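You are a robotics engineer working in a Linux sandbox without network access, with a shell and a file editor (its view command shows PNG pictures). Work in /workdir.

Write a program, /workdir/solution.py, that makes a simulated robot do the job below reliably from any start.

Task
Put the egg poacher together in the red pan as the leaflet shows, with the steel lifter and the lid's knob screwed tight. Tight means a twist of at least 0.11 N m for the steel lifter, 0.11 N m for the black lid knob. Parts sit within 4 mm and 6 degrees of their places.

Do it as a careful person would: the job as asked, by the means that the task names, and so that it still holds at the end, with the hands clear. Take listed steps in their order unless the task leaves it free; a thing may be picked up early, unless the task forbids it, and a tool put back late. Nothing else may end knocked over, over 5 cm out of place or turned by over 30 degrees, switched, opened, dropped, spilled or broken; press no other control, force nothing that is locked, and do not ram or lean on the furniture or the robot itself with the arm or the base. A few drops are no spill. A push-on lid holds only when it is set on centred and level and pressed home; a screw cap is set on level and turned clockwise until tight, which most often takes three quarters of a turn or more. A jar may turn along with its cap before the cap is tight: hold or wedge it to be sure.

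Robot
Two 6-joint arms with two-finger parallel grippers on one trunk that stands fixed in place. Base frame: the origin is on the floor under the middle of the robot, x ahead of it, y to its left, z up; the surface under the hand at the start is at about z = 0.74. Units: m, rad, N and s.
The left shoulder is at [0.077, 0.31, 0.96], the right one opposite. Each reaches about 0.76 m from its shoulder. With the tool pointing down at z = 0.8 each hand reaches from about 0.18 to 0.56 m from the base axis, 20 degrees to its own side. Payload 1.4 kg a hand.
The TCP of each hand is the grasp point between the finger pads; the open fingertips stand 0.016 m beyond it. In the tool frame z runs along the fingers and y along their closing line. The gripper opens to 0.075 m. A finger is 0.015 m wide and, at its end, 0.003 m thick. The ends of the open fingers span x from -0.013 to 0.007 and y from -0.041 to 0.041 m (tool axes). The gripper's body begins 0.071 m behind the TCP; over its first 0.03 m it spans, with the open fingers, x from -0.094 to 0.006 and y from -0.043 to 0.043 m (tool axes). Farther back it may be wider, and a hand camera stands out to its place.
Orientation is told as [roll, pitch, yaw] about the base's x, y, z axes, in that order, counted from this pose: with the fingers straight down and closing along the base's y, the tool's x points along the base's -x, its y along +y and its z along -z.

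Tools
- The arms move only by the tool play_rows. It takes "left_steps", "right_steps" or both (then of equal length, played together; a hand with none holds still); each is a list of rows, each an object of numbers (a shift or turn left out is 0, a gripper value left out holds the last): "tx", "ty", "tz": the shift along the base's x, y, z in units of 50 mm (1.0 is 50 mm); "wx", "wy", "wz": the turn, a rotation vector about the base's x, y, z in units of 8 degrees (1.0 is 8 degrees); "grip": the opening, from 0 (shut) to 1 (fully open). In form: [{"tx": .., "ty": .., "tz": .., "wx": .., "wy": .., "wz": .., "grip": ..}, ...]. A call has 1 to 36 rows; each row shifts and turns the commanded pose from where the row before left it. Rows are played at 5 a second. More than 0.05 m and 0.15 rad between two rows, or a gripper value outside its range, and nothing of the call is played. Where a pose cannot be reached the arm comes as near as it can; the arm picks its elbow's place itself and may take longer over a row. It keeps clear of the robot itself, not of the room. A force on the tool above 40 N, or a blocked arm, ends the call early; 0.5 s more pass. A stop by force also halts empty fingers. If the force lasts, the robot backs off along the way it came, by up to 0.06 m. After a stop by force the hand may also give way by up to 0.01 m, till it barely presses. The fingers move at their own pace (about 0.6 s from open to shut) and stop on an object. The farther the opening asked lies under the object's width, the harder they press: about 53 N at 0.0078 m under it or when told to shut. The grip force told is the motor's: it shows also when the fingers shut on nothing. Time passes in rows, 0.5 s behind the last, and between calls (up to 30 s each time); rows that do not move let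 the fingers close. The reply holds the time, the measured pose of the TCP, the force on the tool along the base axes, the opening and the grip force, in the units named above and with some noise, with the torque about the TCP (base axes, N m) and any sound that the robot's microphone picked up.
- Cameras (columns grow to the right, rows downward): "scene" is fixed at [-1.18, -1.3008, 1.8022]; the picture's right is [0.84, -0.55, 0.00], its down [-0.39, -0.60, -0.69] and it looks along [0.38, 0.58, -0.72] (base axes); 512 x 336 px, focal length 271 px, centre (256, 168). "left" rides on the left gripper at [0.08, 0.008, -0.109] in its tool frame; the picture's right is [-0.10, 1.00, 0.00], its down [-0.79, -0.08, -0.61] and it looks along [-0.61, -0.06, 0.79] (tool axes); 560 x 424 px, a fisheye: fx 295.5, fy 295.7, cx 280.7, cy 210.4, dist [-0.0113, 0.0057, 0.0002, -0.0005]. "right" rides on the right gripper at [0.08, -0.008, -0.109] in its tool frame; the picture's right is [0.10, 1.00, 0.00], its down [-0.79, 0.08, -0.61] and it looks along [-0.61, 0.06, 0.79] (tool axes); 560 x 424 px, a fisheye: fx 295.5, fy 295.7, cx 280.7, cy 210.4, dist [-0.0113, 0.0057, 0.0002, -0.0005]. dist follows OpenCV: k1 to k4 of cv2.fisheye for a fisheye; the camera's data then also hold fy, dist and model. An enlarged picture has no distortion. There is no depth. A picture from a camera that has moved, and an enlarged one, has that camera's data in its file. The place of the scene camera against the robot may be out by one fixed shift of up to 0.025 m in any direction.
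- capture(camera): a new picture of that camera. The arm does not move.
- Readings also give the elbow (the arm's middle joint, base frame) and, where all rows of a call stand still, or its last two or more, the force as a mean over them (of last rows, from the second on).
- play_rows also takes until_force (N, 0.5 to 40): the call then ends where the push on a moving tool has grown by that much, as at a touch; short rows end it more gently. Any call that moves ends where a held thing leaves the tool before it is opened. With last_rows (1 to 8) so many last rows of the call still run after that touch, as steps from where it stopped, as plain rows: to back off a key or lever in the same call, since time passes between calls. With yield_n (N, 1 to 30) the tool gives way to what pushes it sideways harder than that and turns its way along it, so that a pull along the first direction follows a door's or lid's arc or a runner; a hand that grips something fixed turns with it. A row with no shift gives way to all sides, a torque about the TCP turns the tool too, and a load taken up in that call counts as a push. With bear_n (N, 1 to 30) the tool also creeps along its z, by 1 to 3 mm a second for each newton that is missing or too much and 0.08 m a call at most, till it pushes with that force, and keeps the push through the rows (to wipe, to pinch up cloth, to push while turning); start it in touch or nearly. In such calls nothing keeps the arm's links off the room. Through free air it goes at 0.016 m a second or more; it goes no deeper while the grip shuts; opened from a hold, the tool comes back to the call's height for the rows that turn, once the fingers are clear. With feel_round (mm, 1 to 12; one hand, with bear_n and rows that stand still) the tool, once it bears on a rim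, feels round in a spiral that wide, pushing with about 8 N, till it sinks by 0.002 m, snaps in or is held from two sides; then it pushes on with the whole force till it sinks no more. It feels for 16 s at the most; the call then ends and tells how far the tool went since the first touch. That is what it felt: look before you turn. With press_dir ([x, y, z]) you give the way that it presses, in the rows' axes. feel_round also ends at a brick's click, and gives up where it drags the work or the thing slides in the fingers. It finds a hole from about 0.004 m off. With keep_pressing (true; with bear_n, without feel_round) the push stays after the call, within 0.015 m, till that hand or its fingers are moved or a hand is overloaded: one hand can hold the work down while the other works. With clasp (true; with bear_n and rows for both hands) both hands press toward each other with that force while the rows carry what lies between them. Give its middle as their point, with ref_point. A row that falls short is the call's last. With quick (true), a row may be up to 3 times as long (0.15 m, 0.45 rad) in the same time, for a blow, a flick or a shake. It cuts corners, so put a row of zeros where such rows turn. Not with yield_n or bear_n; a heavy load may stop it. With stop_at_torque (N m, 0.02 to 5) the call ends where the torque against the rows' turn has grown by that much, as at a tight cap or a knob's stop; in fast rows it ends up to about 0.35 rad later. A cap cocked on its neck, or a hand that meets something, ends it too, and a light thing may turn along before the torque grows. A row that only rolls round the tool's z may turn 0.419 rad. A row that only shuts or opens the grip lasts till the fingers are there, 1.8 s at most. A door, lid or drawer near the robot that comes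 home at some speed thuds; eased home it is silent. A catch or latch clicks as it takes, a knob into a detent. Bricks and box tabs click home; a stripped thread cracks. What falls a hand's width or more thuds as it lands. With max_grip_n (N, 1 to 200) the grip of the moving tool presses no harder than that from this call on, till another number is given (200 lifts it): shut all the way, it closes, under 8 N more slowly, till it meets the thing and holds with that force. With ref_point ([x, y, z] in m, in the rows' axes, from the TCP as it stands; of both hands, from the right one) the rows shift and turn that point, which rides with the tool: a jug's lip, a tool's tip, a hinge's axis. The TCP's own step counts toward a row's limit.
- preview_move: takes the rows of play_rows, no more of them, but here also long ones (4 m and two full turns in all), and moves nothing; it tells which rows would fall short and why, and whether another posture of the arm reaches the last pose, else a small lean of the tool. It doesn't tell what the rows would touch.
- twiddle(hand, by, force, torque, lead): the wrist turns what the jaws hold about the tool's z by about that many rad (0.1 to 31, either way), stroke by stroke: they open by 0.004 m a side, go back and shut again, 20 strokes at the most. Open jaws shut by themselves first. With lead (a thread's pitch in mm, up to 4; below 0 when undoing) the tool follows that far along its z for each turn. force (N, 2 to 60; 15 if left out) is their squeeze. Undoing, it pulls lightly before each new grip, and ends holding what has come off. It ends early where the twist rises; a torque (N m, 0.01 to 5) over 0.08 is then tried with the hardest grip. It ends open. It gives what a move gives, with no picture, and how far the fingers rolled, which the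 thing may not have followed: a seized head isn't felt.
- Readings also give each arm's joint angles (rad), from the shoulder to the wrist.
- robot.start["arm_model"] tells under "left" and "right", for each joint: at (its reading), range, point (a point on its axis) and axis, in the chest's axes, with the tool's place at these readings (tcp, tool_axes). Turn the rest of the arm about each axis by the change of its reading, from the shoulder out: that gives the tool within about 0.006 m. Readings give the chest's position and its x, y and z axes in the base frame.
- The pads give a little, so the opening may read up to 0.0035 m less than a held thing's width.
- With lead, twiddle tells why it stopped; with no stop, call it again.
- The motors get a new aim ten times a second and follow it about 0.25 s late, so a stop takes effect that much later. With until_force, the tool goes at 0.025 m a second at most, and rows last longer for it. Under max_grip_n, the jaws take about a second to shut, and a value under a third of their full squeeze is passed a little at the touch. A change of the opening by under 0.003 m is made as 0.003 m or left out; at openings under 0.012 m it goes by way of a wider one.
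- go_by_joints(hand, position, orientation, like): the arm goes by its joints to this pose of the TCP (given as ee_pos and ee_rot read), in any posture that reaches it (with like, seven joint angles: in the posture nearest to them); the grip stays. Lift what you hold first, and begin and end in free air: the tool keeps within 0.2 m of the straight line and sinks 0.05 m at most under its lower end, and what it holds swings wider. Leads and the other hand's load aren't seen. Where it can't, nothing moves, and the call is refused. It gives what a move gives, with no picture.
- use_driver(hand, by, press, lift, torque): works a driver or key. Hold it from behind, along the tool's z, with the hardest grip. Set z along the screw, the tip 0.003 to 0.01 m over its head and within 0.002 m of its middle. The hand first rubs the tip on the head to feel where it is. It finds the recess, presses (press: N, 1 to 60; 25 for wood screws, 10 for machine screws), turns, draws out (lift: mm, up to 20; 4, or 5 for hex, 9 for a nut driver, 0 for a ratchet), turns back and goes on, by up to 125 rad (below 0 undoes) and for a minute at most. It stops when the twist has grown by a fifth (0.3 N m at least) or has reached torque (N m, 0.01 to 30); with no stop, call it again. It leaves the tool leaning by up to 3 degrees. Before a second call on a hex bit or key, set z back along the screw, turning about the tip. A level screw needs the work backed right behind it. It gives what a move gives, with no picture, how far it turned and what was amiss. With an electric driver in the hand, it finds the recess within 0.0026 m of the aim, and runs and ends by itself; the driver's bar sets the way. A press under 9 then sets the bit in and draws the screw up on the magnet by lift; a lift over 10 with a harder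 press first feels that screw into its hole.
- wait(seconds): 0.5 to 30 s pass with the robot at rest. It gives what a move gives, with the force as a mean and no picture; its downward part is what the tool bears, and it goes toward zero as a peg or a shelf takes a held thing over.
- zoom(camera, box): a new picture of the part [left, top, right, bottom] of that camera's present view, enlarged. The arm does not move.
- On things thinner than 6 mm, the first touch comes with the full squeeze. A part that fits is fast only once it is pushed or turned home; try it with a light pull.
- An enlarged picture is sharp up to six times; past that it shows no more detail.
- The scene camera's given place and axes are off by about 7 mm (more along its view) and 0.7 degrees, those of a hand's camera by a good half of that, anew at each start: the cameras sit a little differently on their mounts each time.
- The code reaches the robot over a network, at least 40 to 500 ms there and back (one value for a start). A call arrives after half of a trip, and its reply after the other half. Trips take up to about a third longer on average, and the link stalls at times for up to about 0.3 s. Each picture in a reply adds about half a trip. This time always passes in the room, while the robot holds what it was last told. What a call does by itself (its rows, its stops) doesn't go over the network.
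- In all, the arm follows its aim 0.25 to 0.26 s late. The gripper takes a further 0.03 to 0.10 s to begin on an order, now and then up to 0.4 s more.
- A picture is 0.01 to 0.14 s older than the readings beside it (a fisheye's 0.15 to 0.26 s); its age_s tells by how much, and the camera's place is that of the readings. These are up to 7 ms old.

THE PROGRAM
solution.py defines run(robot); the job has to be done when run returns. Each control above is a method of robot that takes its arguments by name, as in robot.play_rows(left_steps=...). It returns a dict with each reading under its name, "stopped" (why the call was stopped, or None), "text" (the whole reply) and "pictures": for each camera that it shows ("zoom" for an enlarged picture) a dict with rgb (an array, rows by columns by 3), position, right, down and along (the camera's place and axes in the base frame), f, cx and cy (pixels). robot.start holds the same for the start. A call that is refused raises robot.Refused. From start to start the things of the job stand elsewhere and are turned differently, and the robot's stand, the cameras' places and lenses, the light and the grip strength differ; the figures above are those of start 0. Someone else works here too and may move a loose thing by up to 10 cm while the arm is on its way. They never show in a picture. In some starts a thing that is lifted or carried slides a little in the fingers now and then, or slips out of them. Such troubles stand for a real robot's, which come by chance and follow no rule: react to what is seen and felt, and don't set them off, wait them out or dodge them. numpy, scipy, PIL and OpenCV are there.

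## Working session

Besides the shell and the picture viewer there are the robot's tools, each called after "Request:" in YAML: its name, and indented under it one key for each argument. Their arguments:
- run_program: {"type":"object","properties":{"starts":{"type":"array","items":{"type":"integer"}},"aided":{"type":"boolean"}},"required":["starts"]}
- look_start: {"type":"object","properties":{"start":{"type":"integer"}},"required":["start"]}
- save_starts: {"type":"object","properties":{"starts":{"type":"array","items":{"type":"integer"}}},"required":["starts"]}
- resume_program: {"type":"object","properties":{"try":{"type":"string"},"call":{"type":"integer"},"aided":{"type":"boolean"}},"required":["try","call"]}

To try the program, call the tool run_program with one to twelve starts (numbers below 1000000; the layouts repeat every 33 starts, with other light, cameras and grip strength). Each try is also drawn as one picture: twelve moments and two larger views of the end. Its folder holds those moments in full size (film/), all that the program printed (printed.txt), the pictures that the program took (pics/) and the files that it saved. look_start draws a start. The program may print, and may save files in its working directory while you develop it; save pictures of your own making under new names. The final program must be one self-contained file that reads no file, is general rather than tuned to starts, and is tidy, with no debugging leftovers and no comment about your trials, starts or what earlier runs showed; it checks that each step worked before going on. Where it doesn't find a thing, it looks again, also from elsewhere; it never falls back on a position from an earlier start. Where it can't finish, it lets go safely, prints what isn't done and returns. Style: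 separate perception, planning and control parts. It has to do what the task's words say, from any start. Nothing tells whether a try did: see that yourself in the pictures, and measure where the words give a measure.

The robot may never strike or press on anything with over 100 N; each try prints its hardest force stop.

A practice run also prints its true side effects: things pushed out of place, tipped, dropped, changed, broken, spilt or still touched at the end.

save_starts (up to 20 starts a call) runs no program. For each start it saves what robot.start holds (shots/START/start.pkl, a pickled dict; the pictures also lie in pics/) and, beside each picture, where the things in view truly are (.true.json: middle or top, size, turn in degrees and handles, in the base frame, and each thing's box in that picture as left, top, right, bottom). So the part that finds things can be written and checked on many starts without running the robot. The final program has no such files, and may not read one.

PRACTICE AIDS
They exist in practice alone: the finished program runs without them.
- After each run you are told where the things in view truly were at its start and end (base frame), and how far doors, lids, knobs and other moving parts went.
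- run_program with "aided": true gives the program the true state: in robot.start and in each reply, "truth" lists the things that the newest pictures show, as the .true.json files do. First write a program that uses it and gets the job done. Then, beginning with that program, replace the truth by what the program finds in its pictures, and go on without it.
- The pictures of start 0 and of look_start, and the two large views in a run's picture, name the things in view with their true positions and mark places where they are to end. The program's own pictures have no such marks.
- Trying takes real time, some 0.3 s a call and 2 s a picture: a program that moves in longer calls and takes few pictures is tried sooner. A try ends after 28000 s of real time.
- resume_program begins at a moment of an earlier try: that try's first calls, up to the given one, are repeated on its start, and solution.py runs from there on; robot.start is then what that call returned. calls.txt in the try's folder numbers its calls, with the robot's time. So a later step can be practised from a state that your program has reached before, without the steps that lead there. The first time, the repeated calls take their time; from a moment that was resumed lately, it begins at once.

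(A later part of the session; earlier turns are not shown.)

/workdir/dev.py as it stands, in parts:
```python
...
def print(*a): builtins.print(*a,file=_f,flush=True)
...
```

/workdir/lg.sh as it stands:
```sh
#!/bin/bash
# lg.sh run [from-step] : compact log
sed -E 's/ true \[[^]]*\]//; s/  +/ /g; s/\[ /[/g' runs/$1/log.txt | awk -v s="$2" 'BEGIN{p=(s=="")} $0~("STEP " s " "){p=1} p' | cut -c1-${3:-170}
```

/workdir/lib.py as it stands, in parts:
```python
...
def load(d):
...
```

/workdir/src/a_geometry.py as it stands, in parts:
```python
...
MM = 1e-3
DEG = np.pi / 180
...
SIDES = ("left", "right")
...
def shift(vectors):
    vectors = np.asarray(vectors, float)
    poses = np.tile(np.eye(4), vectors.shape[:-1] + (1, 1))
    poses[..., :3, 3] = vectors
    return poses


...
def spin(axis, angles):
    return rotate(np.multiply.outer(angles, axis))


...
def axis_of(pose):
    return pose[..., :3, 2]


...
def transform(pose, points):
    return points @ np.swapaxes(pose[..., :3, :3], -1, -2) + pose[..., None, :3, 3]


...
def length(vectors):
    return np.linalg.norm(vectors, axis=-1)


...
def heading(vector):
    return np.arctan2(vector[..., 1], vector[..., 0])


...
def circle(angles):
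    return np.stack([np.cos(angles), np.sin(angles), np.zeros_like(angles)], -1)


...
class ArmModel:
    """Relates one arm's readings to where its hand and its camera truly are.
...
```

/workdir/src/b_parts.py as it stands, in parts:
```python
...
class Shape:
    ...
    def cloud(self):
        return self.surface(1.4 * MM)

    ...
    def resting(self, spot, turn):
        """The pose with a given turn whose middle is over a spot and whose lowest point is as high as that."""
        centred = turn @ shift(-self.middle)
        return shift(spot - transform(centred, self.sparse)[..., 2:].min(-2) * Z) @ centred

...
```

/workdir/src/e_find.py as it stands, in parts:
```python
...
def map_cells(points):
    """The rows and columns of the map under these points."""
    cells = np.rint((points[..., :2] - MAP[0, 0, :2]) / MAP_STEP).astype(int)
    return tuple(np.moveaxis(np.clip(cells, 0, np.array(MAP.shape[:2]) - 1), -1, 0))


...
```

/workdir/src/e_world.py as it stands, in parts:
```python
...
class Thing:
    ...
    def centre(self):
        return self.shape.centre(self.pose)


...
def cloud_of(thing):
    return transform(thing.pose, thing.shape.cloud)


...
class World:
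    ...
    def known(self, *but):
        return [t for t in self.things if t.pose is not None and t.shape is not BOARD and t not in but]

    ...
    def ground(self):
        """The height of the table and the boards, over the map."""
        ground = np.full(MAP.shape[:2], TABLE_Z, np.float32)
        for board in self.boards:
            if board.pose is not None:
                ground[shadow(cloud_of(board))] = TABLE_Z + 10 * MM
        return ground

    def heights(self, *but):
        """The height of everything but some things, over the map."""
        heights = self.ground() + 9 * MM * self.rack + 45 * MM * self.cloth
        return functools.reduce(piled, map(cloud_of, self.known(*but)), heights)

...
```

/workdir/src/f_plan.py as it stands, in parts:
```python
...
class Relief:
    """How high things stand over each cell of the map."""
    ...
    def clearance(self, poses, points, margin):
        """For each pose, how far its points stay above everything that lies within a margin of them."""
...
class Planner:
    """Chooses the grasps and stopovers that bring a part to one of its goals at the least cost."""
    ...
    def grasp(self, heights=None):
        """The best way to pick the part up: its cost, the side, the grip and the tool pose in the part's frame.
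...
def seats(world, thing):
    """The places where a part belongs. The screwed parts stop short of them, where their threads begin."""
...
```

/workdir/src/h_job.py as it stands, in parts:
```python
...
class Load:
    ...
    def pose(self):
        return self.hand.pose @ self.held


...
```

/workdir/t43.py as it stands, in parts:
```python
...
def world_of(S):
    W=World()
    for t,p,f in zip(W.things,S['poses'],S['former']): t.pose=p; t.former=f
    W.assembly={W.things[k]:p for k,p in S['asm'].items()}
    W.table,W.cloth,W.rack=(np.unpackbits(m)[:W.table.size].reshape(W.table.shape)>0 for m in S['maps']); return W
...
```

```bash
cd /workdir && for r in runs/03[0-3]_*; do b=$(basename $r); ./lg.sh $b | awk -v b=$b '/PICK/{p=$4" "$5} /placing stop/&&/tilt (90|7|6)/{g=1; q=$0; next} g&&/refind/{print b,p,q; print "      ",$0; g=0}' ; done | cut -c1-170; cat src/e_world.py
```

```text
030_start14 steel lifter  placing stop [0.297, 0.706, 0.752] tilt 90 q [1.2 0.87 1.46 0.77 0.06 -1.79]
        #47 refind steel lifter s0.55 [0.28, 0.709, 0.752] y-17 t92 y-107 t91 err [-8.9 4.2 0. ]
030_start6 steel lifter  placing stop [0.335, 0.648, 0.752] tilt 90 q [0.94 0.96 1.3 0.92 -0.03 -0.3 ]
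        #62 refind steel lifter s0.27 [0.58, -0.336, 0.751] y-168 t84 y-103 t81 err [127. -585.8 -0.4]
030_start8 steel lifter  placing stop [0.343, 0.603, 0.752] tilt 90 q [0.72 0.79 1.65 0.69 -0.12 1.62]
        #43 refind steel lifter s0.61 [0.331, 0.615, 0.753] y-16 t92 y-146 t91 err [-8.5 4.2 0.9]
031_start6 steel lifter  placing stop [0.347, 0.627, 0.752] tilt 90 q [1.07 0.88 1.46 0.84 0.05 -1.37]
        #64 refind steel lifter s0.51 [0.332, 0.635, 0.754] y-121 t92 y55 t91 err [16. -6.4 2. ]
031_start6 steel lifter  placing stop [0.307, 0.499, 0.762] tilt 90 q [0.67 0.42 2.26 0.23 -0.39 -0.86]
        #101 refind steel lifter s0.61 [0.304, 0.516, 0.762] y-156 t91 y8 t91 err [13. -6.7 -0.1]
031_start6 lid knob  placing stop [0.353, -0.153, 0.77] tilt 90 q [0.16 0.88 1.67 0.94 -0.51 0.84]
        #240 refind lid knob s0.75 [0.34, -0.151, 0.766] y52 t68 y-114 t70 err [-5.1 -11.9 -1.5]
032_start19 steel lifter  placing stop [0.301, 0.511, 0.762] tilt 90 q [0.89 0.48 2.1 0.51 -0.07 -1.38]
        #47 refind steel lifter s0.60 [0.29, 0.524, 0.762] y40 t91 y48 t91 err [-7.9 5.2 0.4]
032_start28 steel lifter  placing stop [0.312, 0.496, 0.752] tilt 90 q [0.86 0.6 1.98 0.57 -0.01 -1.03]
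        #73 refind steel lifter s0.65 [0.309, 0.513, 0.752] y-56 t91 y26 t91 err [6.1 -2.6 0.5]
032_start28 lid knob  placing stop [0.493, -0.225, 0.77] tilt 90 q [0.08 0.5 2.16 -0.15 -0.32 -0.51]
        #203 refind lid knob s0.83 [0.485, -0.227, 0.766] y-126 t70 y124 t70 err [-11.4 -5.9 -1.2]
032_start30 steel lifter  placing stop [0.396, 0.567, 0.762] tilt 90 q [0.69 0.74 1.64 0.62 0.06 0.37]
        #43 refind steel lifter s0.71 [0.378, 0.563, 0.762] y101 t91 y134 t91 err [7.4 -0.5 -0.4]
032_start30 lid knob  placing stop [0.409, -0.063, 0.77] tilt 90 q [0.32 1.1 1.23 1.09 -0.56 1.1 ]
        #202 refind lid knob s0.79 [0.399, -0.059, 0.765] y50 t70 y62 t70 err [0.3 -4.7 -1.8]
033_start22 steel lifter  placing stop [0.401, 0.553, 0.752] tilt 90 q [0.8 0.86 1.48 0.79 -0.04 -1.29]
        #45 refind steel lifter s0.67 [0.391, 0.568, 0.754] y-94 t92 y-158 t91 err [2.3 -3.1 1.6]
033_start22 steel lifter  placing stop [0.303, 0.521, 0.752] tilt 90 q [0.77 0.59 1.96 0.5 -0.04 0.2 ]
        #141 refind steel lifter s0.66 [0.292, 0.536, 0.754] y-147 t91 y-143 t91 err [1.2 -1.9 1.7]
033_start22 steel lifter  placing stop [0.229, 0.547, 0.752] tilt 90 q [0.85 0.53 2.07 0.46 0.02 0.8 ]
        #215 refind steel lifter s0.73 [0.246, 0.55, 0.754] y98 t92 y-88 t91 err [1. -2.1 1.6]
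033_start23 lid knob  placing stop [0.429, -0.211, 0.77] tilt 90 q [-0.05 1.04 1.32 1.13 -0.49 0.87]
        #259 refind lid knob s0.19 [0.42, -0.196, 0.77] y31 t90 y-4 t70 err [-59. -5. 3.1]
033_start25 steel lifter  placing stop [0.539, 0.213, 0.762] tilt 90 q [-0.16 0.84 1.48 0.56 -0. -0.13]
        #45 refind steel lifter s0.70 [0.521, 0.211, 0.762] y6 t92 y-97 t91 err [0.3 -9.2 -0.5]
033_start26 steel lifter  placing stop [0.338, 0.481, 0.762] tilt 90 q [0.85 1.02 1.42 1.19 0.38 -0.64]
        #109 refind steel lifter s0.68 [0.334, 0.464, 0.762] y-179 t92 y1 t91 err [4.9 -0.8 0. ]
033_start27 steel lifter  placing stop [0.419, 0.675, 0.752] tilt 90 q [0.87 1.01 1.17 0.74 0.27 0.97]
        #64 refind steel lifter s0.29 [0.567, 0.499, 0.768] y-168 t70 y-1 t81 err [-101.2 175.7 16.1]


# ---- What is known of the table ------------------------------------------------------

SEEN_WELL, SURE = 0.45, 0.6  # scores of a fit: enough where a thing is expected, and enough anywhere

# How far a thing may be from its expected pose: along x, y and z, and turned about them.
ROUGHLY, AT_REST, HELD = np.array([(5, 5, 5, 6, 6, 6), (3, 3, 1.2, 1, 1, 3), (1, 1, 1, 1.5, 1.5, 1.5)]) * np.repeat([MM, DEG], 3)


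@dataclass(eq=False)
class Thing:
    shape: Shape
    pose: np.ndarray = None  # None while it isn't found
    former: np.ndarray = None  # where it was before it got lost
    candidates: list = field(default_factory=list)  # poses that need a closer look

    @property
    def centre(self):
        return self.shape.centre(self.pose)


def shadow(points, margin=0.0):
    """The cells of the map under a convex body."""
    mask = np.zeros(MAP.shape[:2], np.uint8)
    cv2.fillConvexPoly(mask, cv2.convexHull(np.int32(np.stack(map_cells(points)[::-1], -1))), 1)
    return dilate(mask > 0, 1 + 2 * int(margin / MAP_STEP))


def piled(heights, points):
    """A map of heights with some points added."""
    heights = heights.copy()
    np.maximum.at(heights, map_cells(points), points[:, 2])
    return heights


def cloud_of(thing):
    return transform(thing.pose, thing.shape.cloud)


def spun_like(shape, pose, reference):
    """Among the poses at which a thing looks the same, the one nearest to a reference."""
    turn = yaw_of(inverse(pose) @ reference)
    return pose @ spin(Z, turn - wrap(turn, shape.period) if shape.period else turn)


class World:
    """The things of the job and the ground that they lie on."""

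    def __init__(self):
        self.pan, self.leaflet, self.plate, self.lid, self.knob, self.lifter = (
            Thing(shape) for shape in (PAN, LEAFLET, PLATE, LID, KNOB, LIFTER))
        self.boards, self.cups = [Thing(BOARD) for _ in range(2)], [Thing(CUP) for _ in range(4)]
        self.things = [self.pan, self.leaflet, *self.boards, self.plate, self.lid, *self.cups, self.knob, self.lifter]
        self.assembly = {self.pan: np.eye(4)}  # what is put together so far, with its pose in the pan's frame
        self.table = self.cloth = self.rack = np.zeros(MAP.shape[:2], bool)

    def known(self, *but):
        return [t for t in self.things if t.pose is not None and t.shape is not BOARD and t not in but]

    def loose(self, *but):
        """The things that may be moved, each by itself."""
        return [t for t in self.things if t.shape not in (BOARD, LEAFLET) and t not in but
                and (t is self.pan or t not in self.assembly)]

    def mount(self, thing, pose):
        self.assembly[thing], thing.pose = inverse(self.pan.pose) @ pose, pose

    def lose(self, thing, former):
        thing.former = former
        for member in self.assembly if thing is self.pan else [thing]:
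            member.pose = None

    def move(self, thing, pose):
        """Notes a thing's pose. What is put together moves as one, but the plate may turn in the pan."""
        if thing not in self.assembly:
            thing.pose = pose
            return
        pan = levelled(pose) if thing is self.pan else shift(place_of(pose) - place_of(thing.pose)) @ self.pan.pose
        turn = spin(Z, yaw_of(pose) - yaw_of(thing.pose) if thing is self.plate else 0.0)
        for member, local in self.assembly.items():
            self.assembly[member] = local if member is self.pan else turn @ local
            member.pose = pan @ self.assembly[member]

    def ground(self):
        """The height of the table and the boards, over the map."""
        ground = np.full(MAP.shape[:2], TABLE_Z, np.float32)
        for board in self.boards:
            if board.pose is not None:
                ground[shadow(cloud_of(board))] = TABLE_Z + 10 * MM
        return ground

    def heights(self, *but):
        """The height of everything but some things, over the map."""
        heights = self.ground() + 9 * MM * self.rack + 45 * MM * self.cloth
        return functools.reduce(piled, map(cloud_of, self.known(*but)), heights)

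    def looks(self, thing, views):
        """The shape that a thing shows in some views.

        The rims of the cups that are in count as part of the plate. So they do of the pan,
        in place of its handles, unless both of those are in sight to tell how it is turned.
        """
        rims = [Lathe(CUP_RIM, 5, inverse(thing.pose) @ cup.pose) for cup in self.cups
                if cup in self.assembly and thing in (self.pan, self.plate)]
        if thing is self.pan and not any(view.sees(transform(thing.pose, HANDLES)).all() for view in views):
            return Shape(PAN.name, PAN.solids[:1] + rims)
        return Shape(PLATE.name, PLATE.solids + rims) if rims and thing is self.plate else thing.shape

    def fit(self, thing, views, spread, pose=None):
        """The thing's pose near where it is expected, and the score of that."""
        limit = np.minimum(spread, np.repeat([1, 2 * spread[0] / thing.shape.radius], 3))
        reaches, pose = np.geomspace(2.4 * spread[0], 1.5 * MM, 3), thing.pose if pose is None else pose
        return fit(self.looks(thing, views), pose, views, limit, self.known(thing), reaches)

    def grounded(self, thing, eye):
        """The pose of a small part, whose distance is hard to see, slid along the line of sight onto the ground."""
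        points, ray = cloud_of(thing), thing.centre - eye
        gap = (points[:, 2] - self.ground()[map_cells(points)]).min()
        return shift(-ray / ray[2] * gap * (thing.shape in (LIFTER, KNOB) and abs(gap) < 8 * MM)) @ thing.pose

    def measure(self, thing, view, spread):
        """A thing's pose in one picture and its score: the expected pose refined, unless another fits clearly better."""
        shape, others = self.looks(thing, [view]), self.known(thing)
        pose, score = self.fit(thing, [view], spread, self.grounded(thing, view.eye) if spread is AT_REST else None)
        limit = 0 if spread is HELD else np.pi if thing.shape is CUP else 45 * DEG
        guesses = [best_spin(shape, thing.pose, [view], others, limit)]
        if spread is HELD and score < SURE:
            guesses = slide_guesses(thing.pose, view.tool)
        other, rival = best_fit(shape, guesses, [view], others, limit)
        if rival > score + 0.03 + 8 / (len(shape.outline(pose, view.eye)[0]) + 1):
            return spun_like(thing.shape, other, thing.pose), rival
        return pose, score

    def map_all(self, views):
        """Finds the table's top by its wood, cloth by its red checks, and all things."""
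        wood = erode(pooled(views, TABLE_Z, wooden) > 0.45, 7)
        labels, _ = ndimage.label(wood)
        sizes = np.bincount(labels.ravel())[labels]
        self.table = shadow(MAP[wood & (sizes > 0.3 * sizes[wood].max(initial=0))])
        for thing in self.things[:2]:
            self.search(thing, views)
        red = pooled(views, TABLE_Z + 0.015, reddish, self.known()) > 0.2
        for thing in self.things[2:6]:
            self.search(thing, views)
        self.cloth = dilate(red, 29) & self.table
        for thing in self.things[:6]:
            if thing.pose is not None:
                self.cloth &= ~shadow(cloud_of(thing), 0.04 * (thing in self.things[:2]))
        for thing in self.things[6:]:
            self.search(thing, views)
        if self.plate.pose is not None:
            self.rack = shadow(cloud_of(self.plate))

    def free_for(self, shape):
        """The cells of the map at which the middle of a thing may lie."""
        free = dilate(self.table, 31) & ~self.cloth
        for other in self.things:
            if other.pose is not None and (other.shape is not BOARD or shape is BOARD):
                free &= ~shadow(cloud_of(other), 0.1 * (shape is BOARD))
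        return free

    def guesses(self, thing, views):
        """Rough poses at which a thing may lie, in groups by their spot, and how much each spot stands out."""
        shape, free, grounds = thing.shape, self.free_for(thing.shape), TABLE_Z + np.array([0, 10, 20]) * MM
        traces = {PAN: (RIM, grounds[:1], [0], free),
                  LEAFLET: (0, grounds[:1], np.arange(-30, 30, 1.5) * DEG, erode(self.table, 61)),
                  BOARD: (10 * MM, grounds[:1], np.arange(-45, 45, 2) * DEG, free),
                  PLATE: (PLATE_TOP, grounds, np.arange(0, 90, 10) * DEG, free),
                  LID: (10 * MM, grounds[:2], [0], free)}
        if thing.former is not None:
            yield [thing.former], 1
        if shape in traces:
            yield trace_guesses(shape, views, *traces[shape]), 1
        else:
            feature, count, area = (yellowish, 2, None) if shape is CUP else (busyness, 9, self.table & ~self.cloth)
            response = blur(pooled(views, TABLE_Z + shape.middle[2] + 2 * MM, feature, self.known(), area), 4) * free
            for i, j in peaks(response, count, 0.04):
                spot = MAP[i, j] + TABLE_Z * Z
                showing = views_of(shape, shape.resting(spot, np.eye(4)), views, self.known())
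                yield spot_guesses(shape, spot, showing), response[i, j] / response.max()
        if thing.former is not None and thing is not self.pan:
            spot, showing = shape.centre(thing.former), views_of(shape, thing.former, views, (), count=4)
            for view in showing:
                view.discount([other for other in self.things if other.pose is not None])
            yield fall_guesses(shape, np.r_[spot[:2], TABLE_Z + 0.03], self.heights(), showing), 1

    def search(self, thing, views):
        """Looks for a thing where it was and all over the table; unless it is sure, the candidates are kept."""
        found = []
        for guesses, weight in self.guesses(thing, views):
            pose, score = best_fit(thing.shape, guesses, views, self.known())
            found += [(score + 0.2 * weight, pose)] * int(score > 0.18)
            if score > SURE + 0.1:
                break
        thing.candidates = [] if any(merit > SURE + 0.15 for merit, _ in found) else best_of(found, 7)
        for pose in best_of(found, 1):
            self.move(thing, pose if thing.former is None or thing is not self.pan else spun_like(PAN, pose, thing.former))
        return max([merit for merit, _ in found], default=0)

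    def refind(self, thing, view):
        """Finds how a part lies that is about where it was thought, from an enlarged picture."""
        shape, guesses = thing.shape, [thing.pose]
        if shape.large:
            guesses += list(shift(np.outer([-0.01, 0.01], unit(thing.centre - view.eye))) @ thing.pose)
        elif self.fit(thing, [view], ROUGHLY)[1] < 0.75:
            guesses += spot_guesses(shape, np.r_[thing.centre[:2], cloud_of(thing)[:, 2].min() - 5 * MM], [view])
        pose, score = best_fit(shape, guesses, [view], self.known(thing))
        if score >= SEEN_WELL:
            self.move(thing, spun_like(shape, pose, thing.pose))
            self.move(thing, self.measure(thing, view, AT_REST)[0])
        return score

    def update(self, views, *but):
        """Checks that the loose things are where they were, and looks for those that aren't."""
        missing, doubtful = [thing for thing in self.loose(*but) if thing.pose is None], []
        for thing in missing:
            self.search(thing, views)
        for thing in self.loose(*but, *missing):
            showing = views_of(thing.shape, thing.pose, views, self.known(thing))
            pose, score = self.fit(thing, showing, ROUGHLY)
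            if score > SURE:
                self.move(thing, pose)
            elif len(showing) > 1:
                doubtful.append(thing)
        for thing in doubtful:
            self.lose(thing, thing.pose)
        for thing in self.loose(*but):
            if thing in doubtful or doubtful and thing.pose is None:
                self.search(thing, views)

    def doubted(self, view, *but):
        """The loose things near the hand that a view ought to show, but doesn't."""
        doubted = []
        for thing in self.loose(*but):
            if thing.pose is not None and apart(thing.pose, view.tool) < 0.13 + thing.shape.radius:
                points, _ = thing.shape.outline(thing.pose, view.eye)
                hidden = [other.shape.hides(other.pose, points, view.eye) for other in self.known(thing)]
                if (view.sees(points) & ~np.any(hidden, 0)).mean() > 0.6 and self.fit(thing, [view], ROUGHLY)[1] < 0.4:
                    doubted.append(thing)
        return doubted
```

```bash
cd /workdir && export OMP_NUM_THREADS=1 OPENBLAS_NUM_THREADS=1; cp -r src src_old6; cat lib.py | head -30; sed -n '100,226p' src/a_geometry.py; grep -n "MAP" src/c_view.py src/e_find.py | head -20; ./lg.sh 033_start25 | grep "MISFIT\|STEP" | cut -c1-100
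```

```text
import glob,pickle,time,sys
exec(compile(''.join(open(f).read() for f in sorted(glob.glob('/workdir/src/*.py'))),'src','exec'))
np.set_printoptions(precision=2,suppress=True,linewidth=170)
_R=np.eye(4);_R[:3,:3]=Rotation.from_matrix(np.array([[0,1,0],[-0.7907,0,-0.6122],[-0.6122,0,0.7907]]).T).as_matrix()
MOUNT={h:shift((0.0801,s*0.0078,-0.1093))@spin(Z,s*np.radians(5.6))@_R for h,s in (('left',1),('right',-1))}
U6=np.repeat([MM,DEG],3)
def draw(view,items,size=None,crop=None):
    im=np.uint8(np.clip(255*(view.rgb/255)**0.75,0,255))[...,::-1].copy()
    k=2 if crop is None else 4
    im=cv2.resize(im,None,fx=k,fy=k,interpolation=cv2.INTER_CUBIC)
    for shape,pose in items:
        p,t=shape.outline(pose,view.eye); ok=view.sees(p)
        for (u,v),o in zip(view.project(p),ok): cv2.circle(im,(int(((u+.5)*k-.5)*8),int(((v+.5)*k-.5)*8)),20,(255,0,255) if o else (255,128,0),-1,cv2.LINE_AA,3)
    if crop is not None:
        u,v=view.project(np.array(crop[0]))*k; r=crop[1]/length(np.array(crop[0])-view.eye)*view.f*k
        im=cv2.warpAffine(im,np.array([[1,0,r-u],[0,1,r-v]]),(int(2*r),int(2*r)))
    im=im[::-1,::-1]
    if size:
        s=size/max(im.shape[:2]); im=cv2.resize(im,None,fx=s,fy=s,interpolation=cv2.INTER_AREA)
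        im=cv2.copyMakeBorder(im,0,size-im.shape[0],0,size-im.shape[1],0)
    return np.ascontiguousarray(im)
def sheet(ims,cols,name='v/a.png'):
    ims=list(ims)
    while len(ims)%cols: ims.append(ims[0]*0)
    cv2.imwrite(name,np.vstack([np.hstack(ims[i:i+cols]) for i in range(0,len(ims),cols)]))
def label(im,t): cv2.putText(im,t,(3,16),0,.55,(0,255,255),1,cv2.LINE_AA); return im
SH={s.name:s for s in (PAN,PLATE,LIFTER,CUP,LID,KNOB,BOARD)}
def dec(p): return dict(p,rgb=cv2.imdecode(p['rgb'],1)) if p['rgb'].ndim<3 else p
def load(d):
    L=pickle.load(open(d+'/log.pkl','rb'))


def heading(vector):
    return np.arctan2(vector[..., 1], vector[..., 0])


def yaw_of(pose):
    return heading(pose[..., :3, 0])


def tilt(pose):
    return np.arccos(np.clip(pose[..., 2, 2], -1, 1))


def apart(a, b):
    """The level distance between two poses."""
    return length(a[..., :2, 3] - b[..., :2, 3])


def around(count):
    return np.arange(count) * 2 * np.pi / count


def circle(angles):
    return np.stack([np.cos(angles), np.sin(angles), np.zeros_like(angles)], -1)


def lattice(*axes):
    """All combinations of the values, one to a row."""
    return np.stack(np.meshgrid(*axes, indexing="ij"), -1).reshape(-1, len(axes)).astype(float)


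# ---- The arms ------------------------------------------------------------------------

TOOL_DOWN = np.diag([-1.0, 1.0, -1.0, 1.0])
ARM_BASE = {"left": np.array([0.06, 0.3, 0.96]), "right": np.array([0.06, -0.3, 0.96])}
SHOULDER, UPPER_ARM, FOREARM, WRIST = 0.02, 0.264, np.array([-0.06, 0, 0.245]), 0.074
TCP_FROM_WRIST = np.array([0.044, 0, 0.1664])
JOINT_LOW = np.array([-2.583, -1.535, 0.45, -1.535, -1.535, -2.059])
JOINT_HIGH = np.array([2.583, 2.059, 2.88, 1.535, 1.535, 2.059])
ELBOW_STRAIGHT = np.arctan2(-FOREARM[0], FOREARM[2])
STIFFNESS = np.array([80, 80, 80, 20, 10, 10])  # of the joints, in N m a radian
FULL_OPENING = 0.075
PAD = np.array([0.3, 0, 11]) * MM  # the middle of the fingers' ends, in the tool frame


def tool_pose(pad, yaw=0.0, pitch=0.0):
    """The hand with its pads at a point, leant from straight down so that it points toward the yaw."""
    return shift(pad) @ spin(Z, yaw) @ spin(-Y, pitch) @ TOOL_DOWN @ shift(-PAD)


def forward(side, q):
    offsets = (ARM_BASE[side], SHOULDER * X, UPPER_ARM * Z, FOREARM, WRIST * Z, 0 * Z)
    pose = np.eye(4)
    for k, (offset, axis) in enumerate(zip(offsets, (Z, Y, Y, Y, X, Z))):
        pose = pose @ shift(offset) @ spin(axis, q[..., k])
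    return pose @ shift(TCP_FROM_WRIST)


def joints_for(side, pose, elbow_range=(ELBOW_STRAIGHT, np.pi + ELBOW_STRAIGHT)):
    """The elbow-up joint angles of a tool pose; the tool falls short rather than leave the elbow's range."""
    wrist = place_of(pose) - pose[..., :3, :3] @ TCP_FROM_WRIST - ARM_BASE[side]
    swing = heading(wrist)
    cos, sin = np.cos(swing)[..., None], np.sin(swing)[..., None]
    ahead = cos * pose[..., 0, :3] + sin * pose[..., 1, :3]
    across = cos * pose[..., 1, :3] - sin * pose[..., 0, :3]
    lean = -np.arcsin(np.clip(across[..., 2], -1, 1))
    pitch = np.arctan2(ahead[..., 2], pose[..., 2, 2]) % (2 * np.pi)
    roll = np.arctan2(across[..., 0], across[..., 1])
    out = length(wrist[..., :2]) - SHOULDER - WRIST * np.sin(pitch)
    rise = wrist[..., 2] - WRIST * np.cos(pitch)
    forearm = length(FOREARM)
    cosine = (out ** 2 + rise ** 2 - UPPER_ARM ** 2 - forearm ** 2) / (2 * UPPER_ARM * forearm)
    bend = np.clip(np.arccos(np.clip(cosine, -1, 1)), *np.subtract(elbow_range, ELBOW_STRAIGHT))
    shoulder = np.arctan2(out, rise) - np.arctan2(forearm * np.sin(bend), UPPER_ARM + forearm * np.cos(bend))
    elbow = bend + ELBOW_STRAIGHT
    return np.stack([swing, shoulder, elbow, pitch - shoulder - elbow, lean, roll], -1)


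def give(side, q, force):
    """How far the soft joints have to be sent past q for the pads to exert a force there."""
    poses = forward(side, q[..., None, :] + np.r_[np.zeros((1, 6)), 1e-6 * np.eye(6)])
    work = place_of(poses @ shift(PAD)) @ force
    return (work[..., 1:] - work[..., :1]) / 1e-6 / STIFFNESS


def leeway(q):
    """How far the joints stand from their nearest limit; below zero, the pose is out of reach."""
    return np.minimum(q - JOINT_LOW, JOINT_HIGH - q).min(-1)


class ArmModel:
    """Relates one arm's readings to where its hand and its camera truly are.

    The errors are six joint offsets, a step of the camera on its mount, and the rise, roll
    and pitch of the arm's base.
    """

    USUAL = np.array([0, 0.7, 0, 0, 0, 0, 0, 0, 0, 0, 0, 0, 0, 0, -0.7]) * DEG
    SPREAD = np.r_[np.array([2, 0.6, 0.7, 2, 2, 2]) * DEG, [5 * MM] * 3, [0.4 * DEG] * 3,
                   1 * MM, 0.15 * DEG, 0.3 * DEG]
    SAG = np.array([0, 0, 0, 0.018, 0, 0])  # how far the wrist droops under the hand held level

    def __init__(self, side, given_mount, errors=USUAL):
        self.side, self.given_mount, self.errors = side, given_mount, errors
        self.mount = nudged(given_mount, errors[6:12])
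        base = shift(ARM_BASE[side])
        self.base = nudged(base, np.r_[0, 0, errors[12:], 0]) @ inverse(base)

    def _bias(self, q):
        return self.errors[:6] + self.SAG * np.sin(q[..., 1:4].sum(-1, keepdims=True))

    def tool(self, q):
        """The true tool pose at the read joint angles q."""
        return self.base @ forward(self.side, q + self._bias(q))

    def joints(self, pose, *elbow_range):
        """The read joint angles that put the tool at a true pose."""
        q = joints_for(self.side, inverse(self.base) @ pose, *elbow_range)
        return q - self._bias(q - self.errors[:6])

    def nearest_joints(self, pose, least_elbow):
        """Joint angles within their ranges that bring the tool near a pose."""
        q = self.joints(pose, (least_elbow, JOINT_HIGH[2] - 0.06))
        return np.clip(q, JOINT_LOW + 0.02, JOINT_HIGH - 0.02)


src/e_find.py:5:MAP_STEP = 2 * MM
src/e_find.py:6:MAP = level_grid(MAP_STEP, (0.0, 0.9), (-0.7, 0.84))
src/e_find.py:11:    cells = np.rint((points[..., :2] - MAP[0, 0, :2]) / MAP_STEP).astype(int)
src/e_find.py:12:    return tuple(np.moveaxis(np.clip(cells, 0, np.array(MAP.shape[:2]) - 1), -1, 0))
src/e_find.py:17:    total, count = np.zeros(MAP.shape[:2], kind), np.full(MAP.shape[:2], 0.5, np.float32)
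src/e_find.py:20:        image, valid = top_view(view, MAP[window] + z * Z, hiders)
src/e_find.py:36:    cells = np.argwhere((response == ndimage.maximum_filter(response, int(spacing / MAP_STEP))) & (response > 0))
src/e_find.py:46:        trace = np.zeros(MAP.shape[:2], np.complex64)
src/e_find.py:47:        cells = np.rint(transform(spin(Z, yaw), points[level])[:, :2] / MAP_STEP).astype(int)
src/e_find.py:54:        guesses += [shift(MAP[i, j] + z * Z) @ spin(Z, yaws[responses[:, i, j].argmax()])
src/e_find.py:103:            across = np.rint((points - spot)[:, :2] / MAP_STEP).astype(int)
src/e_find.py:104:            below = heights.take((rows[:, None] + across[:, 0]) * MAP.shape[1] + columns[:, None] + across[:, 1], mode="clip")
[0 0s] STEP 0 find the parts m0 cpu 1 mem 115
[44 112s] STEP 1 put the cup plate into the pan m0 cpu 80 mem 544
 MISFIT cup plate [0.7 0.3 -0.5 -0.2 -0.3 0.3]
[106 197s] STEP 2 set the steel lifter on its stud m0 cpu 84 mem 544
 MISFIT steel lifter [0.4 0.2 -0. 0. 0.1 -0. ]
[250 400s] STEP 3 screw the steel lifter tight m0 cpu 93 mem 544
 MISFIT steel lifter [-0. -0.1 -5.8 -0.1 -0.2 -0. ]
[407 741s] STEP 4 square the cup plate in the pan m0 cpu 97 mem 544
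[434 781s] STEP 5 put a cup in m0 cpu 101 mem 544
 MISFIT cup [1. -0.8 0.2 0.1 -0.1 -1.4]
[501 886s] STEP 6 put a cup in m0 cpu 112 mem 544
 MISFIT cup [0.7 -0.2 -0.2 -0.3 -0.2 0.6]
[564 984s] STEP 7 put a cup in m0 cpu 122 mem 544
 MISFIT cup [-0.7 -0.9 0.3 -0.2 0. 2.8]
[679 1158s] STEP 8 put a cup in m0 cpu 133 mem 544
 MISFIT cup [-0.9 0.9 0. 0. 0.1 -0.4]
[784 1319s] STEP 9 check the cups m0 cpu 142 mem 544
[790 1324s] STEP 10 put the lid on m0 cpu 146 mem 544
 MISFIT glass lid [1. 1.7 -0.2 -0.2 0.1 0. ]
[832 1391s] STEP 11 set the knob on its stud m0 cpu 150 mem 544
 MISFIT lid knob [0.1 0.1 0.1 -0.1 0.2 -0. ]
[882 1458s] STEP 12 screw the knob tight m0 cpu 153 mem 544
 MISFIT lid knob [-0.3 0. -2.7 -0.1 -0.1 -0. ]
```

```bash
cd /workdir && cat src/d_fit.py src/e_find.py
```

```text
# ---- Fitting a shape's outline to the edges in pictures ------------------------------

def _softened(view, level):
    return blur(view.rgb, 1.4 ** level)


def softened(view, sigma):
    return _softened(view, round(np.log(max(sigma, 0.7)) / np.log(1.4)))


def edges_near(view, points, tangents, reach):
    """Searches a picture across an outline, up to the reach to either side.

    Returns the directions of search, and for each point the offsets and the worth (0 to 1)
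    of its best edges.
    """
    across = unit(np.cross(tangents, points - view.eye))
    pixel = np.median(length(points - view.eye)) / view.f
    step = max(reach / 16, 0.7 * pixel)
    count = int(max(4, reach / step)) + 2
    offsets = np.arange(-count, count + 1) * step
    uv = view.project(points)
    normal = (view.project(points + step * across) - uv) / step
    along = unit(normal)[:, ::-1] * [-1, 1] * (2 * step / pixel)
    strips = uv[:, None] + offsets[:, None] * normal[:, None] + np.multiply.outer([-1, 0, 1], along)[:, :, None]
    colour = sample(softened(view, 0.8 * step / pixel), strips)
    mean = colour.mean(0)
    strength = length(mean[:, 2:] - mean[:, :-2]) - 0.4 * length(colour[2] - colour[0])[:, 1:-1]
    before, here, after = strength[:, :-2], strength[:, 1:-1], strength[:, 2:]
    contrast = np.maximum(here, 0) / (length(mean[:, 2:-2]) + 60)
    worth = contrast ** 2 / (contrast ** 2 + 0.025 ** 2) * (here > before) * (here >= after)
    places = offsets[2:-2] + 0.5 * step * (after - before) / np.maximum(2 * here - before - after, 1e-6)
    best = np.argsort(-worth, axis=1)[:, :4]
    return across, np.take_along_axis(places, best, 1), np.take_along_axis(worth, best, 1), step


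def alignment(view, points, tangents):
    """How well the picture's contours run along an outline at each point, however faint they are: -1 to 1."""
    uv, normals = view.edge_pixels(points, tangents)
    step = max(0.2 * MM * view.f / np.median(length(points - view.eye)), 1.0)
    along, across = step * lattice(range(-4, 5), range(-2, 3)).T[..., None, None]
    patches = sample(softened(view, step), uv + across * normals + along * normals[:, ::-1] * [-1, 1])
    slopes = np.gradient(np.log(patches.reshape(9, 5, -1, 3) + 20), axis=(0, 1))
    lengthwise, crosswise = ((slope[1:-1, 1:-1] ** 2).mean((0, 1, 3)) for slope in slopes)
    return (crosswise - lengthwise) / (crosswise + lengthwise + 0.005 ** 2)


class Evidence:
    """The edges near a shape's outline in some pictures, as a function of a small step of its pose."""

    def __init__(self, shape, pose, views, reach, others=(), marks_only=False):
        self.centre, self.count, self.sights, found = shape.centre(pose), 0, [], []
        for view in views:
            points, tangents = shape.outline(pose, view.eye, marks_only)
            seen = view.sees(points)
            for other in others:
                if other.shape.may_hide(other.pose, self.centre, shape.radius, view.eye):
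                    seen &= ~other.shape.hides(other.pose, points, view.eye)
            if seen.sum() >= 8:
                across, places, worth, step = edges_near(view, points[seen], tangents[seen], reach)
                slopes = np.c_[across, np.cross(points[seen] - self.centre, across)]
                slack = np.hypot(1.3 * step, (0.15 if len(views) == 1 else 0.6) * MM)
                found.append((slopes / slack, places / slack, worth))
                self.count += len(worth)
                self.sights.append((view, points[seen], tangents[seen]))
        found = found or [(np.zeros((1, 6)), np.zeros((1, 4)), np.zeros((1, 4)))]
        self.slopes, self.places, self.worth = (np.vstack(column) for column in zip(*found))

    def matches(self, steps, stride=1):
        misses = self.places[::stride].astype(np.float32) - (steps @ self.slopes[::stride].T).astype(np.float32)[..., None]
        return self.worth[::stride].astype(np.float32) * np.exp(-0.5 * misses ** 2)

    def score(self, steps, stride=1):
        return self.matches(steps, stride).max(-1).mean(-1)

    def verdict(self, step):
        """The share of the outline that is found, by its edges and by its direction; less where little is in sight."""
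        aligned = sum(alignment(view, transform(self.motion(step), points), tangents).sum()
                      for view, points, tangents in self.sights)
        return (self.score(step) * self.count + aligned) / 2 / (self.count + 10)

    def motion(self, step):
        return shift(self.centre + step[:3]) @ rotate(step[3:]) @ shift(-self.centre)

    def surplus(self, steps):
        """How many more of the outline's points are found than by chance."""
        return (self.score(steps) - 0.3) * self.count

    def search(self, spread):
        """The best step among random ones, drawn ever closer round the best."""
        random, centre, width = np.random.default_rng(0), np.zeros(6), spread
        for _ in range(4):
            steps = np.r_[[centre], centre + width * random.normal(size=(400, 6))]
            merit = self.score(steps, 1 + len(self.slopes) // 200) - 0.004 * ((steps / spread) ** 2).sum(1)
            centre, width = steps[merit.argmax()], 0.55 * width
        return centre

    def refine(self, step, offset, spread):
        """Weighted least squares from a step, held by a prior from which the pose is already offset."""
        rows = np.arange(len(self.slopes))
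        for _ in range(6):
            matches = self.matches(step)
            best = matches.argmax(1)
            weighted = self.slopes.T * matches[rows, best] * 40 / len(rows)
            step = np.linalg.solve(weighted @ self.slopes + np.diag(spread ** -2.0),
                                   weighted @ self.places[rows, best] - offset / spread ** 2)
        return step


def fit(shape, pose, views, spread, others=(), reaches=(12 * MM, 4 * MM, 1.5 * MM)):
    """The pose near a given one that best lays the shape's outline on the pictures' edges.

    The spread tells how far off the given pose may be. Returns the pose and its score.
    """
    total = np.zeros(6)
    for reach in reaches:
        evidence = Evidence(shape, pose, views, reach, others)
        limit = np.repeat([0.4 * reach, 0.4 * reach / shape.radius], 3)
        step = evidence.refine(evidence.search(np.minimum(spread, limit)), total, spread)
        pose, total = evidence.motion(step) @ pose, total + step
    return pose, evidence.verdict(step)


# ---- Finding things on the table -----------------------------------------------------

MAP_STEP = 2 * MM
MAP = level_grid(MAP_STEP, (0.0, 0.9), (-0.7, 0.84))


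def map_cells(points):
    """The rows and columns of the map under these points."""
    cells = np.rint((points[..., :2] - MAP[0, 0, :2]) / MAP_STEP).astype(int)
    return tuple(np.moveaxis(np.clip(cells, 0, np.array(MAP.shape[:2]) - 1), -1, 0))


def pooled(views, z, feature, hiders=(), area=None, kind=np.float32):
    """A map of a feature of the pictures on the level z, within an area: its mean over those that see each spot."""
    total, count = np.zeros(MAP.shape[:2], kind), np.full(MAP.shape[:2], 0.5, np.float32)
    for view in views:
        window = tuple(slice(*ends) for ends in map_cells(view.eye + np.array([[-0.45], [0.45]])))
        image, valid = top_view(view, MAP[window] + z * Z, hiders)
        valid = erode(valid, 5) & (True if area is None else area[window])
        total[window] += feature(image, valid) * valid
        count[window] += valid
    return total / count


def busyness(image, valid):
    """Large where edges of several directions lie close together, as on a small thing."""
    squares = squared_slopes(image) * valid
    edges = squares / np.sqrt(abs(squares) + 0.1)
    return blur(abs(edges), 4) - np.hypot(blur(edges.real, 4), blur(edges.imag, 4))


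def peaks(response, count, spacing):
    """The cells of the highest local maxima of a map."""
    cells = np.argwhere((response == ndimage.maximum_filter(response, int(spacing / MAP_STEP))) & (response > 0))
    return cells[np.argsort(-response[tuple(cells.T)])[:count]]


def trace_guesses(shape, views, height, levels, yaws, allowed):
    """Upright poses at which the edges on the table match those that a large thing has at one height."""
    points, tangents = shape.outline(np.eye(4), 3 * Z)
    level = (abs(points[:, 2] - height) < 2 * MM) & (abs(tangents[:, 2]) < 0.1)
    spectra = []
    for yaw in yaws:
        trace = np.zeros(MAP.shape[:2], np.complex64)
        cells = np.rint(transform(spin(Z, yaw), points[level])[:, :2] / MAP_STEP).astype(int)
        trace[tuple(cells.T)] = -np.exp(2j * (heading(tangents[level]) + yaw))
        spectra.append(fft.fft2(trace).conj())
    guesses = []
    for z in levels:
        edges = fft.fft2(pooled(views, z + height, edginess, kind=np.complex64))
        responses = np.array([blur(fft.ifft2(edges * spectrum).real, 1) for spectrum in spectra])
        guesses += [shift(MAP[i, j] + z * Z) @ spin(Z, yaws[responses[:, i, j].argmax()])
                    for i, j in peaks(responses.max(0) * allowed, 3, 0.05)]
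    return guesses


def views_of(shape, pose, views, others, count=5):
    """The nearest views that show a thing's middle."""
    if len(views) == 1:
        return views
    centre = shape.centre(pose)[None]
    showing = [view for view in views if shape.large and view.sees(transform(pose, shape.sparse)).mean() > 0.4
               or view.sees(centre)[0] and not any(o.shape.hides(o.pose, centre, view.eye)[0] for o in others)]
    return sorted(showing, key=lambda view: length(view.eye - centre[0]))[:count]


def scan(shape, pose, views, offsets):
    """The two offsets of a pose at which a thing's outline best runs along the pictures' edges: merits and poses."""
    merits = np.zeros(len(offsets))
    for view in views:
        points, tangents = (array[::1 + len(array) // 50] for array in shape.outline(pose, view.eye))
        _, normals = view.edge_pixels(points, tangents)
        doubled = np.c_[normals[:, 1] ** 2 - normals[:, 0] ** 2, 2 * normals.prod(1)]
        merits += (sample(view.edges, view.project(points + offsets[:, None])) * doubled).sum(-1).mean(-1)
    first = merits.argmax()
    second = np.where(length((offsets - offsets[first])[:, :2]) > 5 * MM, merits, -np.inf).argmax()
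    return [(merits[k], shift(offsets[k]) @ pose) for k in (first, second)]


def spot_guesses(shape, spot, views):
    """The poses at rest near a spot on the ground that best match the pictures' edges, some for each tilt."""
    steps, guesses = np.arange(-20, 21, 2), []
    offsets = lattice(steps, steps, (0, 5, 10) if len(views) > 1 else (5,)) * MM
    for lean in shape.tilts:
        poses = shape.resting(spot, spin(Z, around(1 + int(19.5 * np.sin(lean)))) @ spin(Y, lean))
        found = [entry for pose in poses for entry in scan(shape, pose, views, offsets)]
        guesses += best_of(found, 1 + len(found) // (3 + 4 * len(views)) * 2)
    return guesses


def fall_guesses(shape, spot, heights, views):
    """The poses that best match the pictures' edges, of a thing that leans anyhow on whatever is round a spot."""
    steps, found = np.arange(-84, 85, 4 if shape.large else 3), []
    offsets = lattice(steps, steps, [0]) * MM
    heights, (rows, columns) = cv2.dilate(heights, np.ones((3, 3))), map_cells(spot + offsets)
    spacing, steepest = (5, 40) if shape.large else (22.5, 180)
    for lean in np.arange(0, steepest + 1, spacing) * DEG:
        for turn in spin(Z, around(1 + int(360 * np.sin(lean) / spacing))) @ spin(Y, lean):
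            pose = shape.resting(spot, turn)
            points = transform(pose, shape.sparse[::7])
            across = np.rint((points - spot)[:, :2] / MAP_STEP).astype(int)
            below = heights.take((rows[:, None] + across[:, 0]) * MAP.shape[1] + columns[:, None] + across[:, 1], mode="clip")
            offsets[:, 2] = (below - points[:, 2]).max(1) - 1 * MM
            found += scan(shape, pose, views, offsets)
    return best_of(found, 20)


def slide_guesses(pose, tool):
    """The poses that a held thing may have slid or swung to between the fingers."""
    pads, slides = tool @ shift(PAD), lattice(np.arange(-45, 46, 15) * DEG, (0, 6 * MM))
    return list(shift(np.outer(-slides[:, 1], Z)) @ pads @ spin(Y, slides[:, 0]) @ inverse(pads) @ pose)


def best_spin(shape, pose, views, others, limit):
    """The pose turned about its own axis, within a limit, if its marks are clearly better found so."""
    options, fine = [], np.arange(-2, 3) * 1.2 * DEG
    for angle in wrap(np.arange(0, shape.period, 6 * DEG), shape.period) if shape.marks and limit else ():
        if abs(angle) <= limit:
            evidence = Evidence(shape, pose @ spin(Z, angle), views, 8 * MM, others, marks_only=True)
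            surplus = evidence.surplus(np.outer(fine, np.r_[0, 0, 0, axis_of(pose)]))
            options.append((surplus.max(), angle + fine[surplus.argmax()]) if angle else (surplus.max() + 4, 0.0))
    return pose @ spin(Z, best_of(options, 1)[0]) if options else pose


def best_fit(shape, guesses, views, others, spin_limit=np.pi):
    """The best pose that comes of several rough guesses, and its score."""
    spread, rough, fine = np.repeat([5 * MM, min(12 * DEG, 8 * MM / shape.radius)], 3), [], [(None, 0)]
    for pose in guesses:
        pose, score = fit(shape, pose, views_of(shape, pose, views, others), spread, others, (8 * MM, 4 * MM))
        rough.append((score, pose))
    tried = []
    for pose in best_of(rough, 3):
        if not any(apart(pose, p) < 4 * MM and axis_of(pose) @ axis_of(p) > 0.99 for p in tried):
            tried.append(pose)
            showing = views_of(shape, pose, views, others)
            pose = best_spin(shape, pose, showing, others, spin_limit)
            fine.append(fit(shape, pose, showing, spread, others, (4 * MM, 2 * MM)))
    return max(fine, key=lambda entry: entry[1])
```

```bash
cd /workdir && export OMP_NUM_THREADS=1 OPENBLAS_NUM_THREADS=1; cat > t46.py <<'E'
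from t43 import *
def setup(d,step=2):
    L=pickle.load(open('runs/'+d+'/log.pkl','rb'))
    S=[e for e in L if e['tag']=='state' and e['state']['step']==step][0]['state']
    W=world_of(S); models={s:ArmModel(s,*S['models'][s]) for s in SIDES}
    return W,models
def against(W,thing,rng,lean):
    """roll until contact"""
    H=W.heights(thing); G=W.ground(); R=Relief(H); sh=thing.shape
    while True:
        p=np.array([rng.uniform(.2,.66),rng.uniform(-.45,.7),0]); i,j=map_cells(p); p[2]=G[i,j]
        if not W.table[i,j]: continue
        a=rng.uniform(0,2*np.pi); pose=sh.resting(p,spin(Z,a)@spin(Y,lean*DEG))
        if R.clearance(pose[None],sh.cloud[::3],0)[0]<-1.5*MM: continue
        d=circle(np.array(a+np.pi/2)); path=shift(np.outer(np.arange(0,120)*MM,d))@pose
        c=R.clearance(path,sh.cloud[::3],0); hit=np.flatnonzero(c<-2.5*MM)
        if not len(hit): continue
        q=path[hit[0]-1]; ctr=sh.centre(q); i,j=map_cells(ctr)
        if abs(G[i,j]-p[2])>1*MM: continue
        nxt=transform(path[min(hit[0]+2,119)],sh.cloud[::3]); k=(nxt[:,2]-H[map_cells(nxt)]).argmin(); pt=nxt[k]
        who=min(W.known(thing),key=lambda t:length(cloud_of(t)[::5,:2]-pt[:2]).min()); dd=length(cloud_of(who)[::5,:2]-pt[:2]).min()
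        return q,(who.shape.name if dd<5*MM else 'cloth' if W.cloth[map_cells(pt)] else 'rack' if W.rack[map_cells(pt)] else 'board')
if __name__=='__main__':
    import collections
    for d in sys.argv[1:]:
        W,models=setup(d); rng=np.random.default_rng(1); th=W.lifter
        P=Planner(W,th,seats(W,th),models,rng); C=collections.defaultdict(lambda:[0,0]); bad=[]
        t=time.time()
        for n in range(150):
            th.pose,who=against(W,th,rng,81)
            c=P.grasp()[0]; C[who][0]+=1
            if not np.isfinite(c): C[who][1]+=1; bad.append((who,th.centre[:2].round(2).tolist(),round(heading(axis_of(th.pose))/DEG)))
        print(d,dict(C),round(time.time()-t)); print([b for b in bad if b[0] not in('pan','cloth')])
E
python3 t46.py 033_start27 033_start22 033_start25
```

```text
033_start27 {'board': [47, 7], 'lid knob': [7, 2], 'leaflet': [8, 8], 'rack': [14, 0], 'pan': [26, 14], 'cloth': [4, 1], 'cup': [33, 1], 'glass lid': [11, 1]} 24
[('leaflet', [0.71, 0.37], -132), ('board', [0.65, -0.14], 125), ('lid knob', [0.49, -0.01], -75), ('leaflet', [0.66, 0.25], -159), ('board', [0.6, 0.59], 151), ('leaflet', [0.66, 0.03], -115), ('board', [0.63, 0.01], -175), ('leaflet', [0.67, 0.32], -103), ('leaflet', [0.66, 0.27], -119), ('lid knob', [0.56, -0.03], 98), ('leaflet', [0.67, -0.08], -44), ('board', [0.62, 0.58], 159), ('leaflet', [0.66, 0.05], -59), ('leaflet', [0.71, 0.37], -148), ('board', [0.59, 0.59], 174), ('board', [0.61, 0.26], -9), ('board', [0.64, 0.53], 89), ('glass lid', [0.58, -0.09], -163), ('cup', [0.31, -0.24], -62)]
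033_start22 {'board': [53, 3], 'pan': [14, 9], 'leaflet': [14, 9], 'cup': [32, 8], 'cloth': [7, 6], 'glass lid': [9, 0], 'lid knob': [6, 4], 'rack': [15, 0]} 28
[('leaflet', [0.59, 0.22], -75), ('leaflet', [0.57, -0.01], -106), ('cup', [0.32, 0.21], -150), ('lid knob', [0.27, 0.01], 119), ('leaflet', [0.56, -0.06], -75), ('cup', [0.22, 0.31], -104), ('cup', [0.32, 0.21], -106), ('cup', [0.34, 0.14], -1), ('leaflet', [0.57, 0.06], -77), ('lid knob', [0.21, 0.02], -167), ('lid knob', [0.28, 0.0], 145), ('cup', [0.31, 0.17], -17), ('board', [0.22, -0.34], -114), ('leaflet', [0.66, -0.18], -62), ('lid knob', [0.21, -0.03], -2), ('cup', [0.21, -0.29], -33), ('leaflet', [0.69, -0.18], -41), ('leaflet', [0.65, 0.28], 176), ('leaflet', [0.57, 0.09], -128), ('board', [0.55, -0.36], 90), ('leaflet', [0.57, -0.05], -99), ('cup', [0.36, -0.15], -95), ('cup', [0.22, 0.33], -105), ('board', [0.36, 0.13], -68)]
033_start25 {'board': [60, 0], 'glass lid': [8, 0], 'leaflet': [12, 6], 'cup': [26, 4], 'rack': [19, 2], 'pan': [19, 14], 'lid knob': [3, 0], 'cloth': [3, 2]} 31
[('leaflet', [0.65, 0.24], -166), ('rack', [0.56, 0.45], 163), ('cup', [0.32, -0.01], 157), ('cup', [0.31, 0.0], 162), ('leaflet', [0.62, 0.07], -165), ('leaflet', [0.63, -0.06], -79), ('cup', [0.29, 0.01], 170), ('rack', [0.55, 0.46], 144), ('leaflet', [0.63, -0.0], -101), ('leaflet', [0.63, -0.0], -115), ('leaflet', [0.63, 0.15], -97), ('cup', [0.3, 0.01], -162)]
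```

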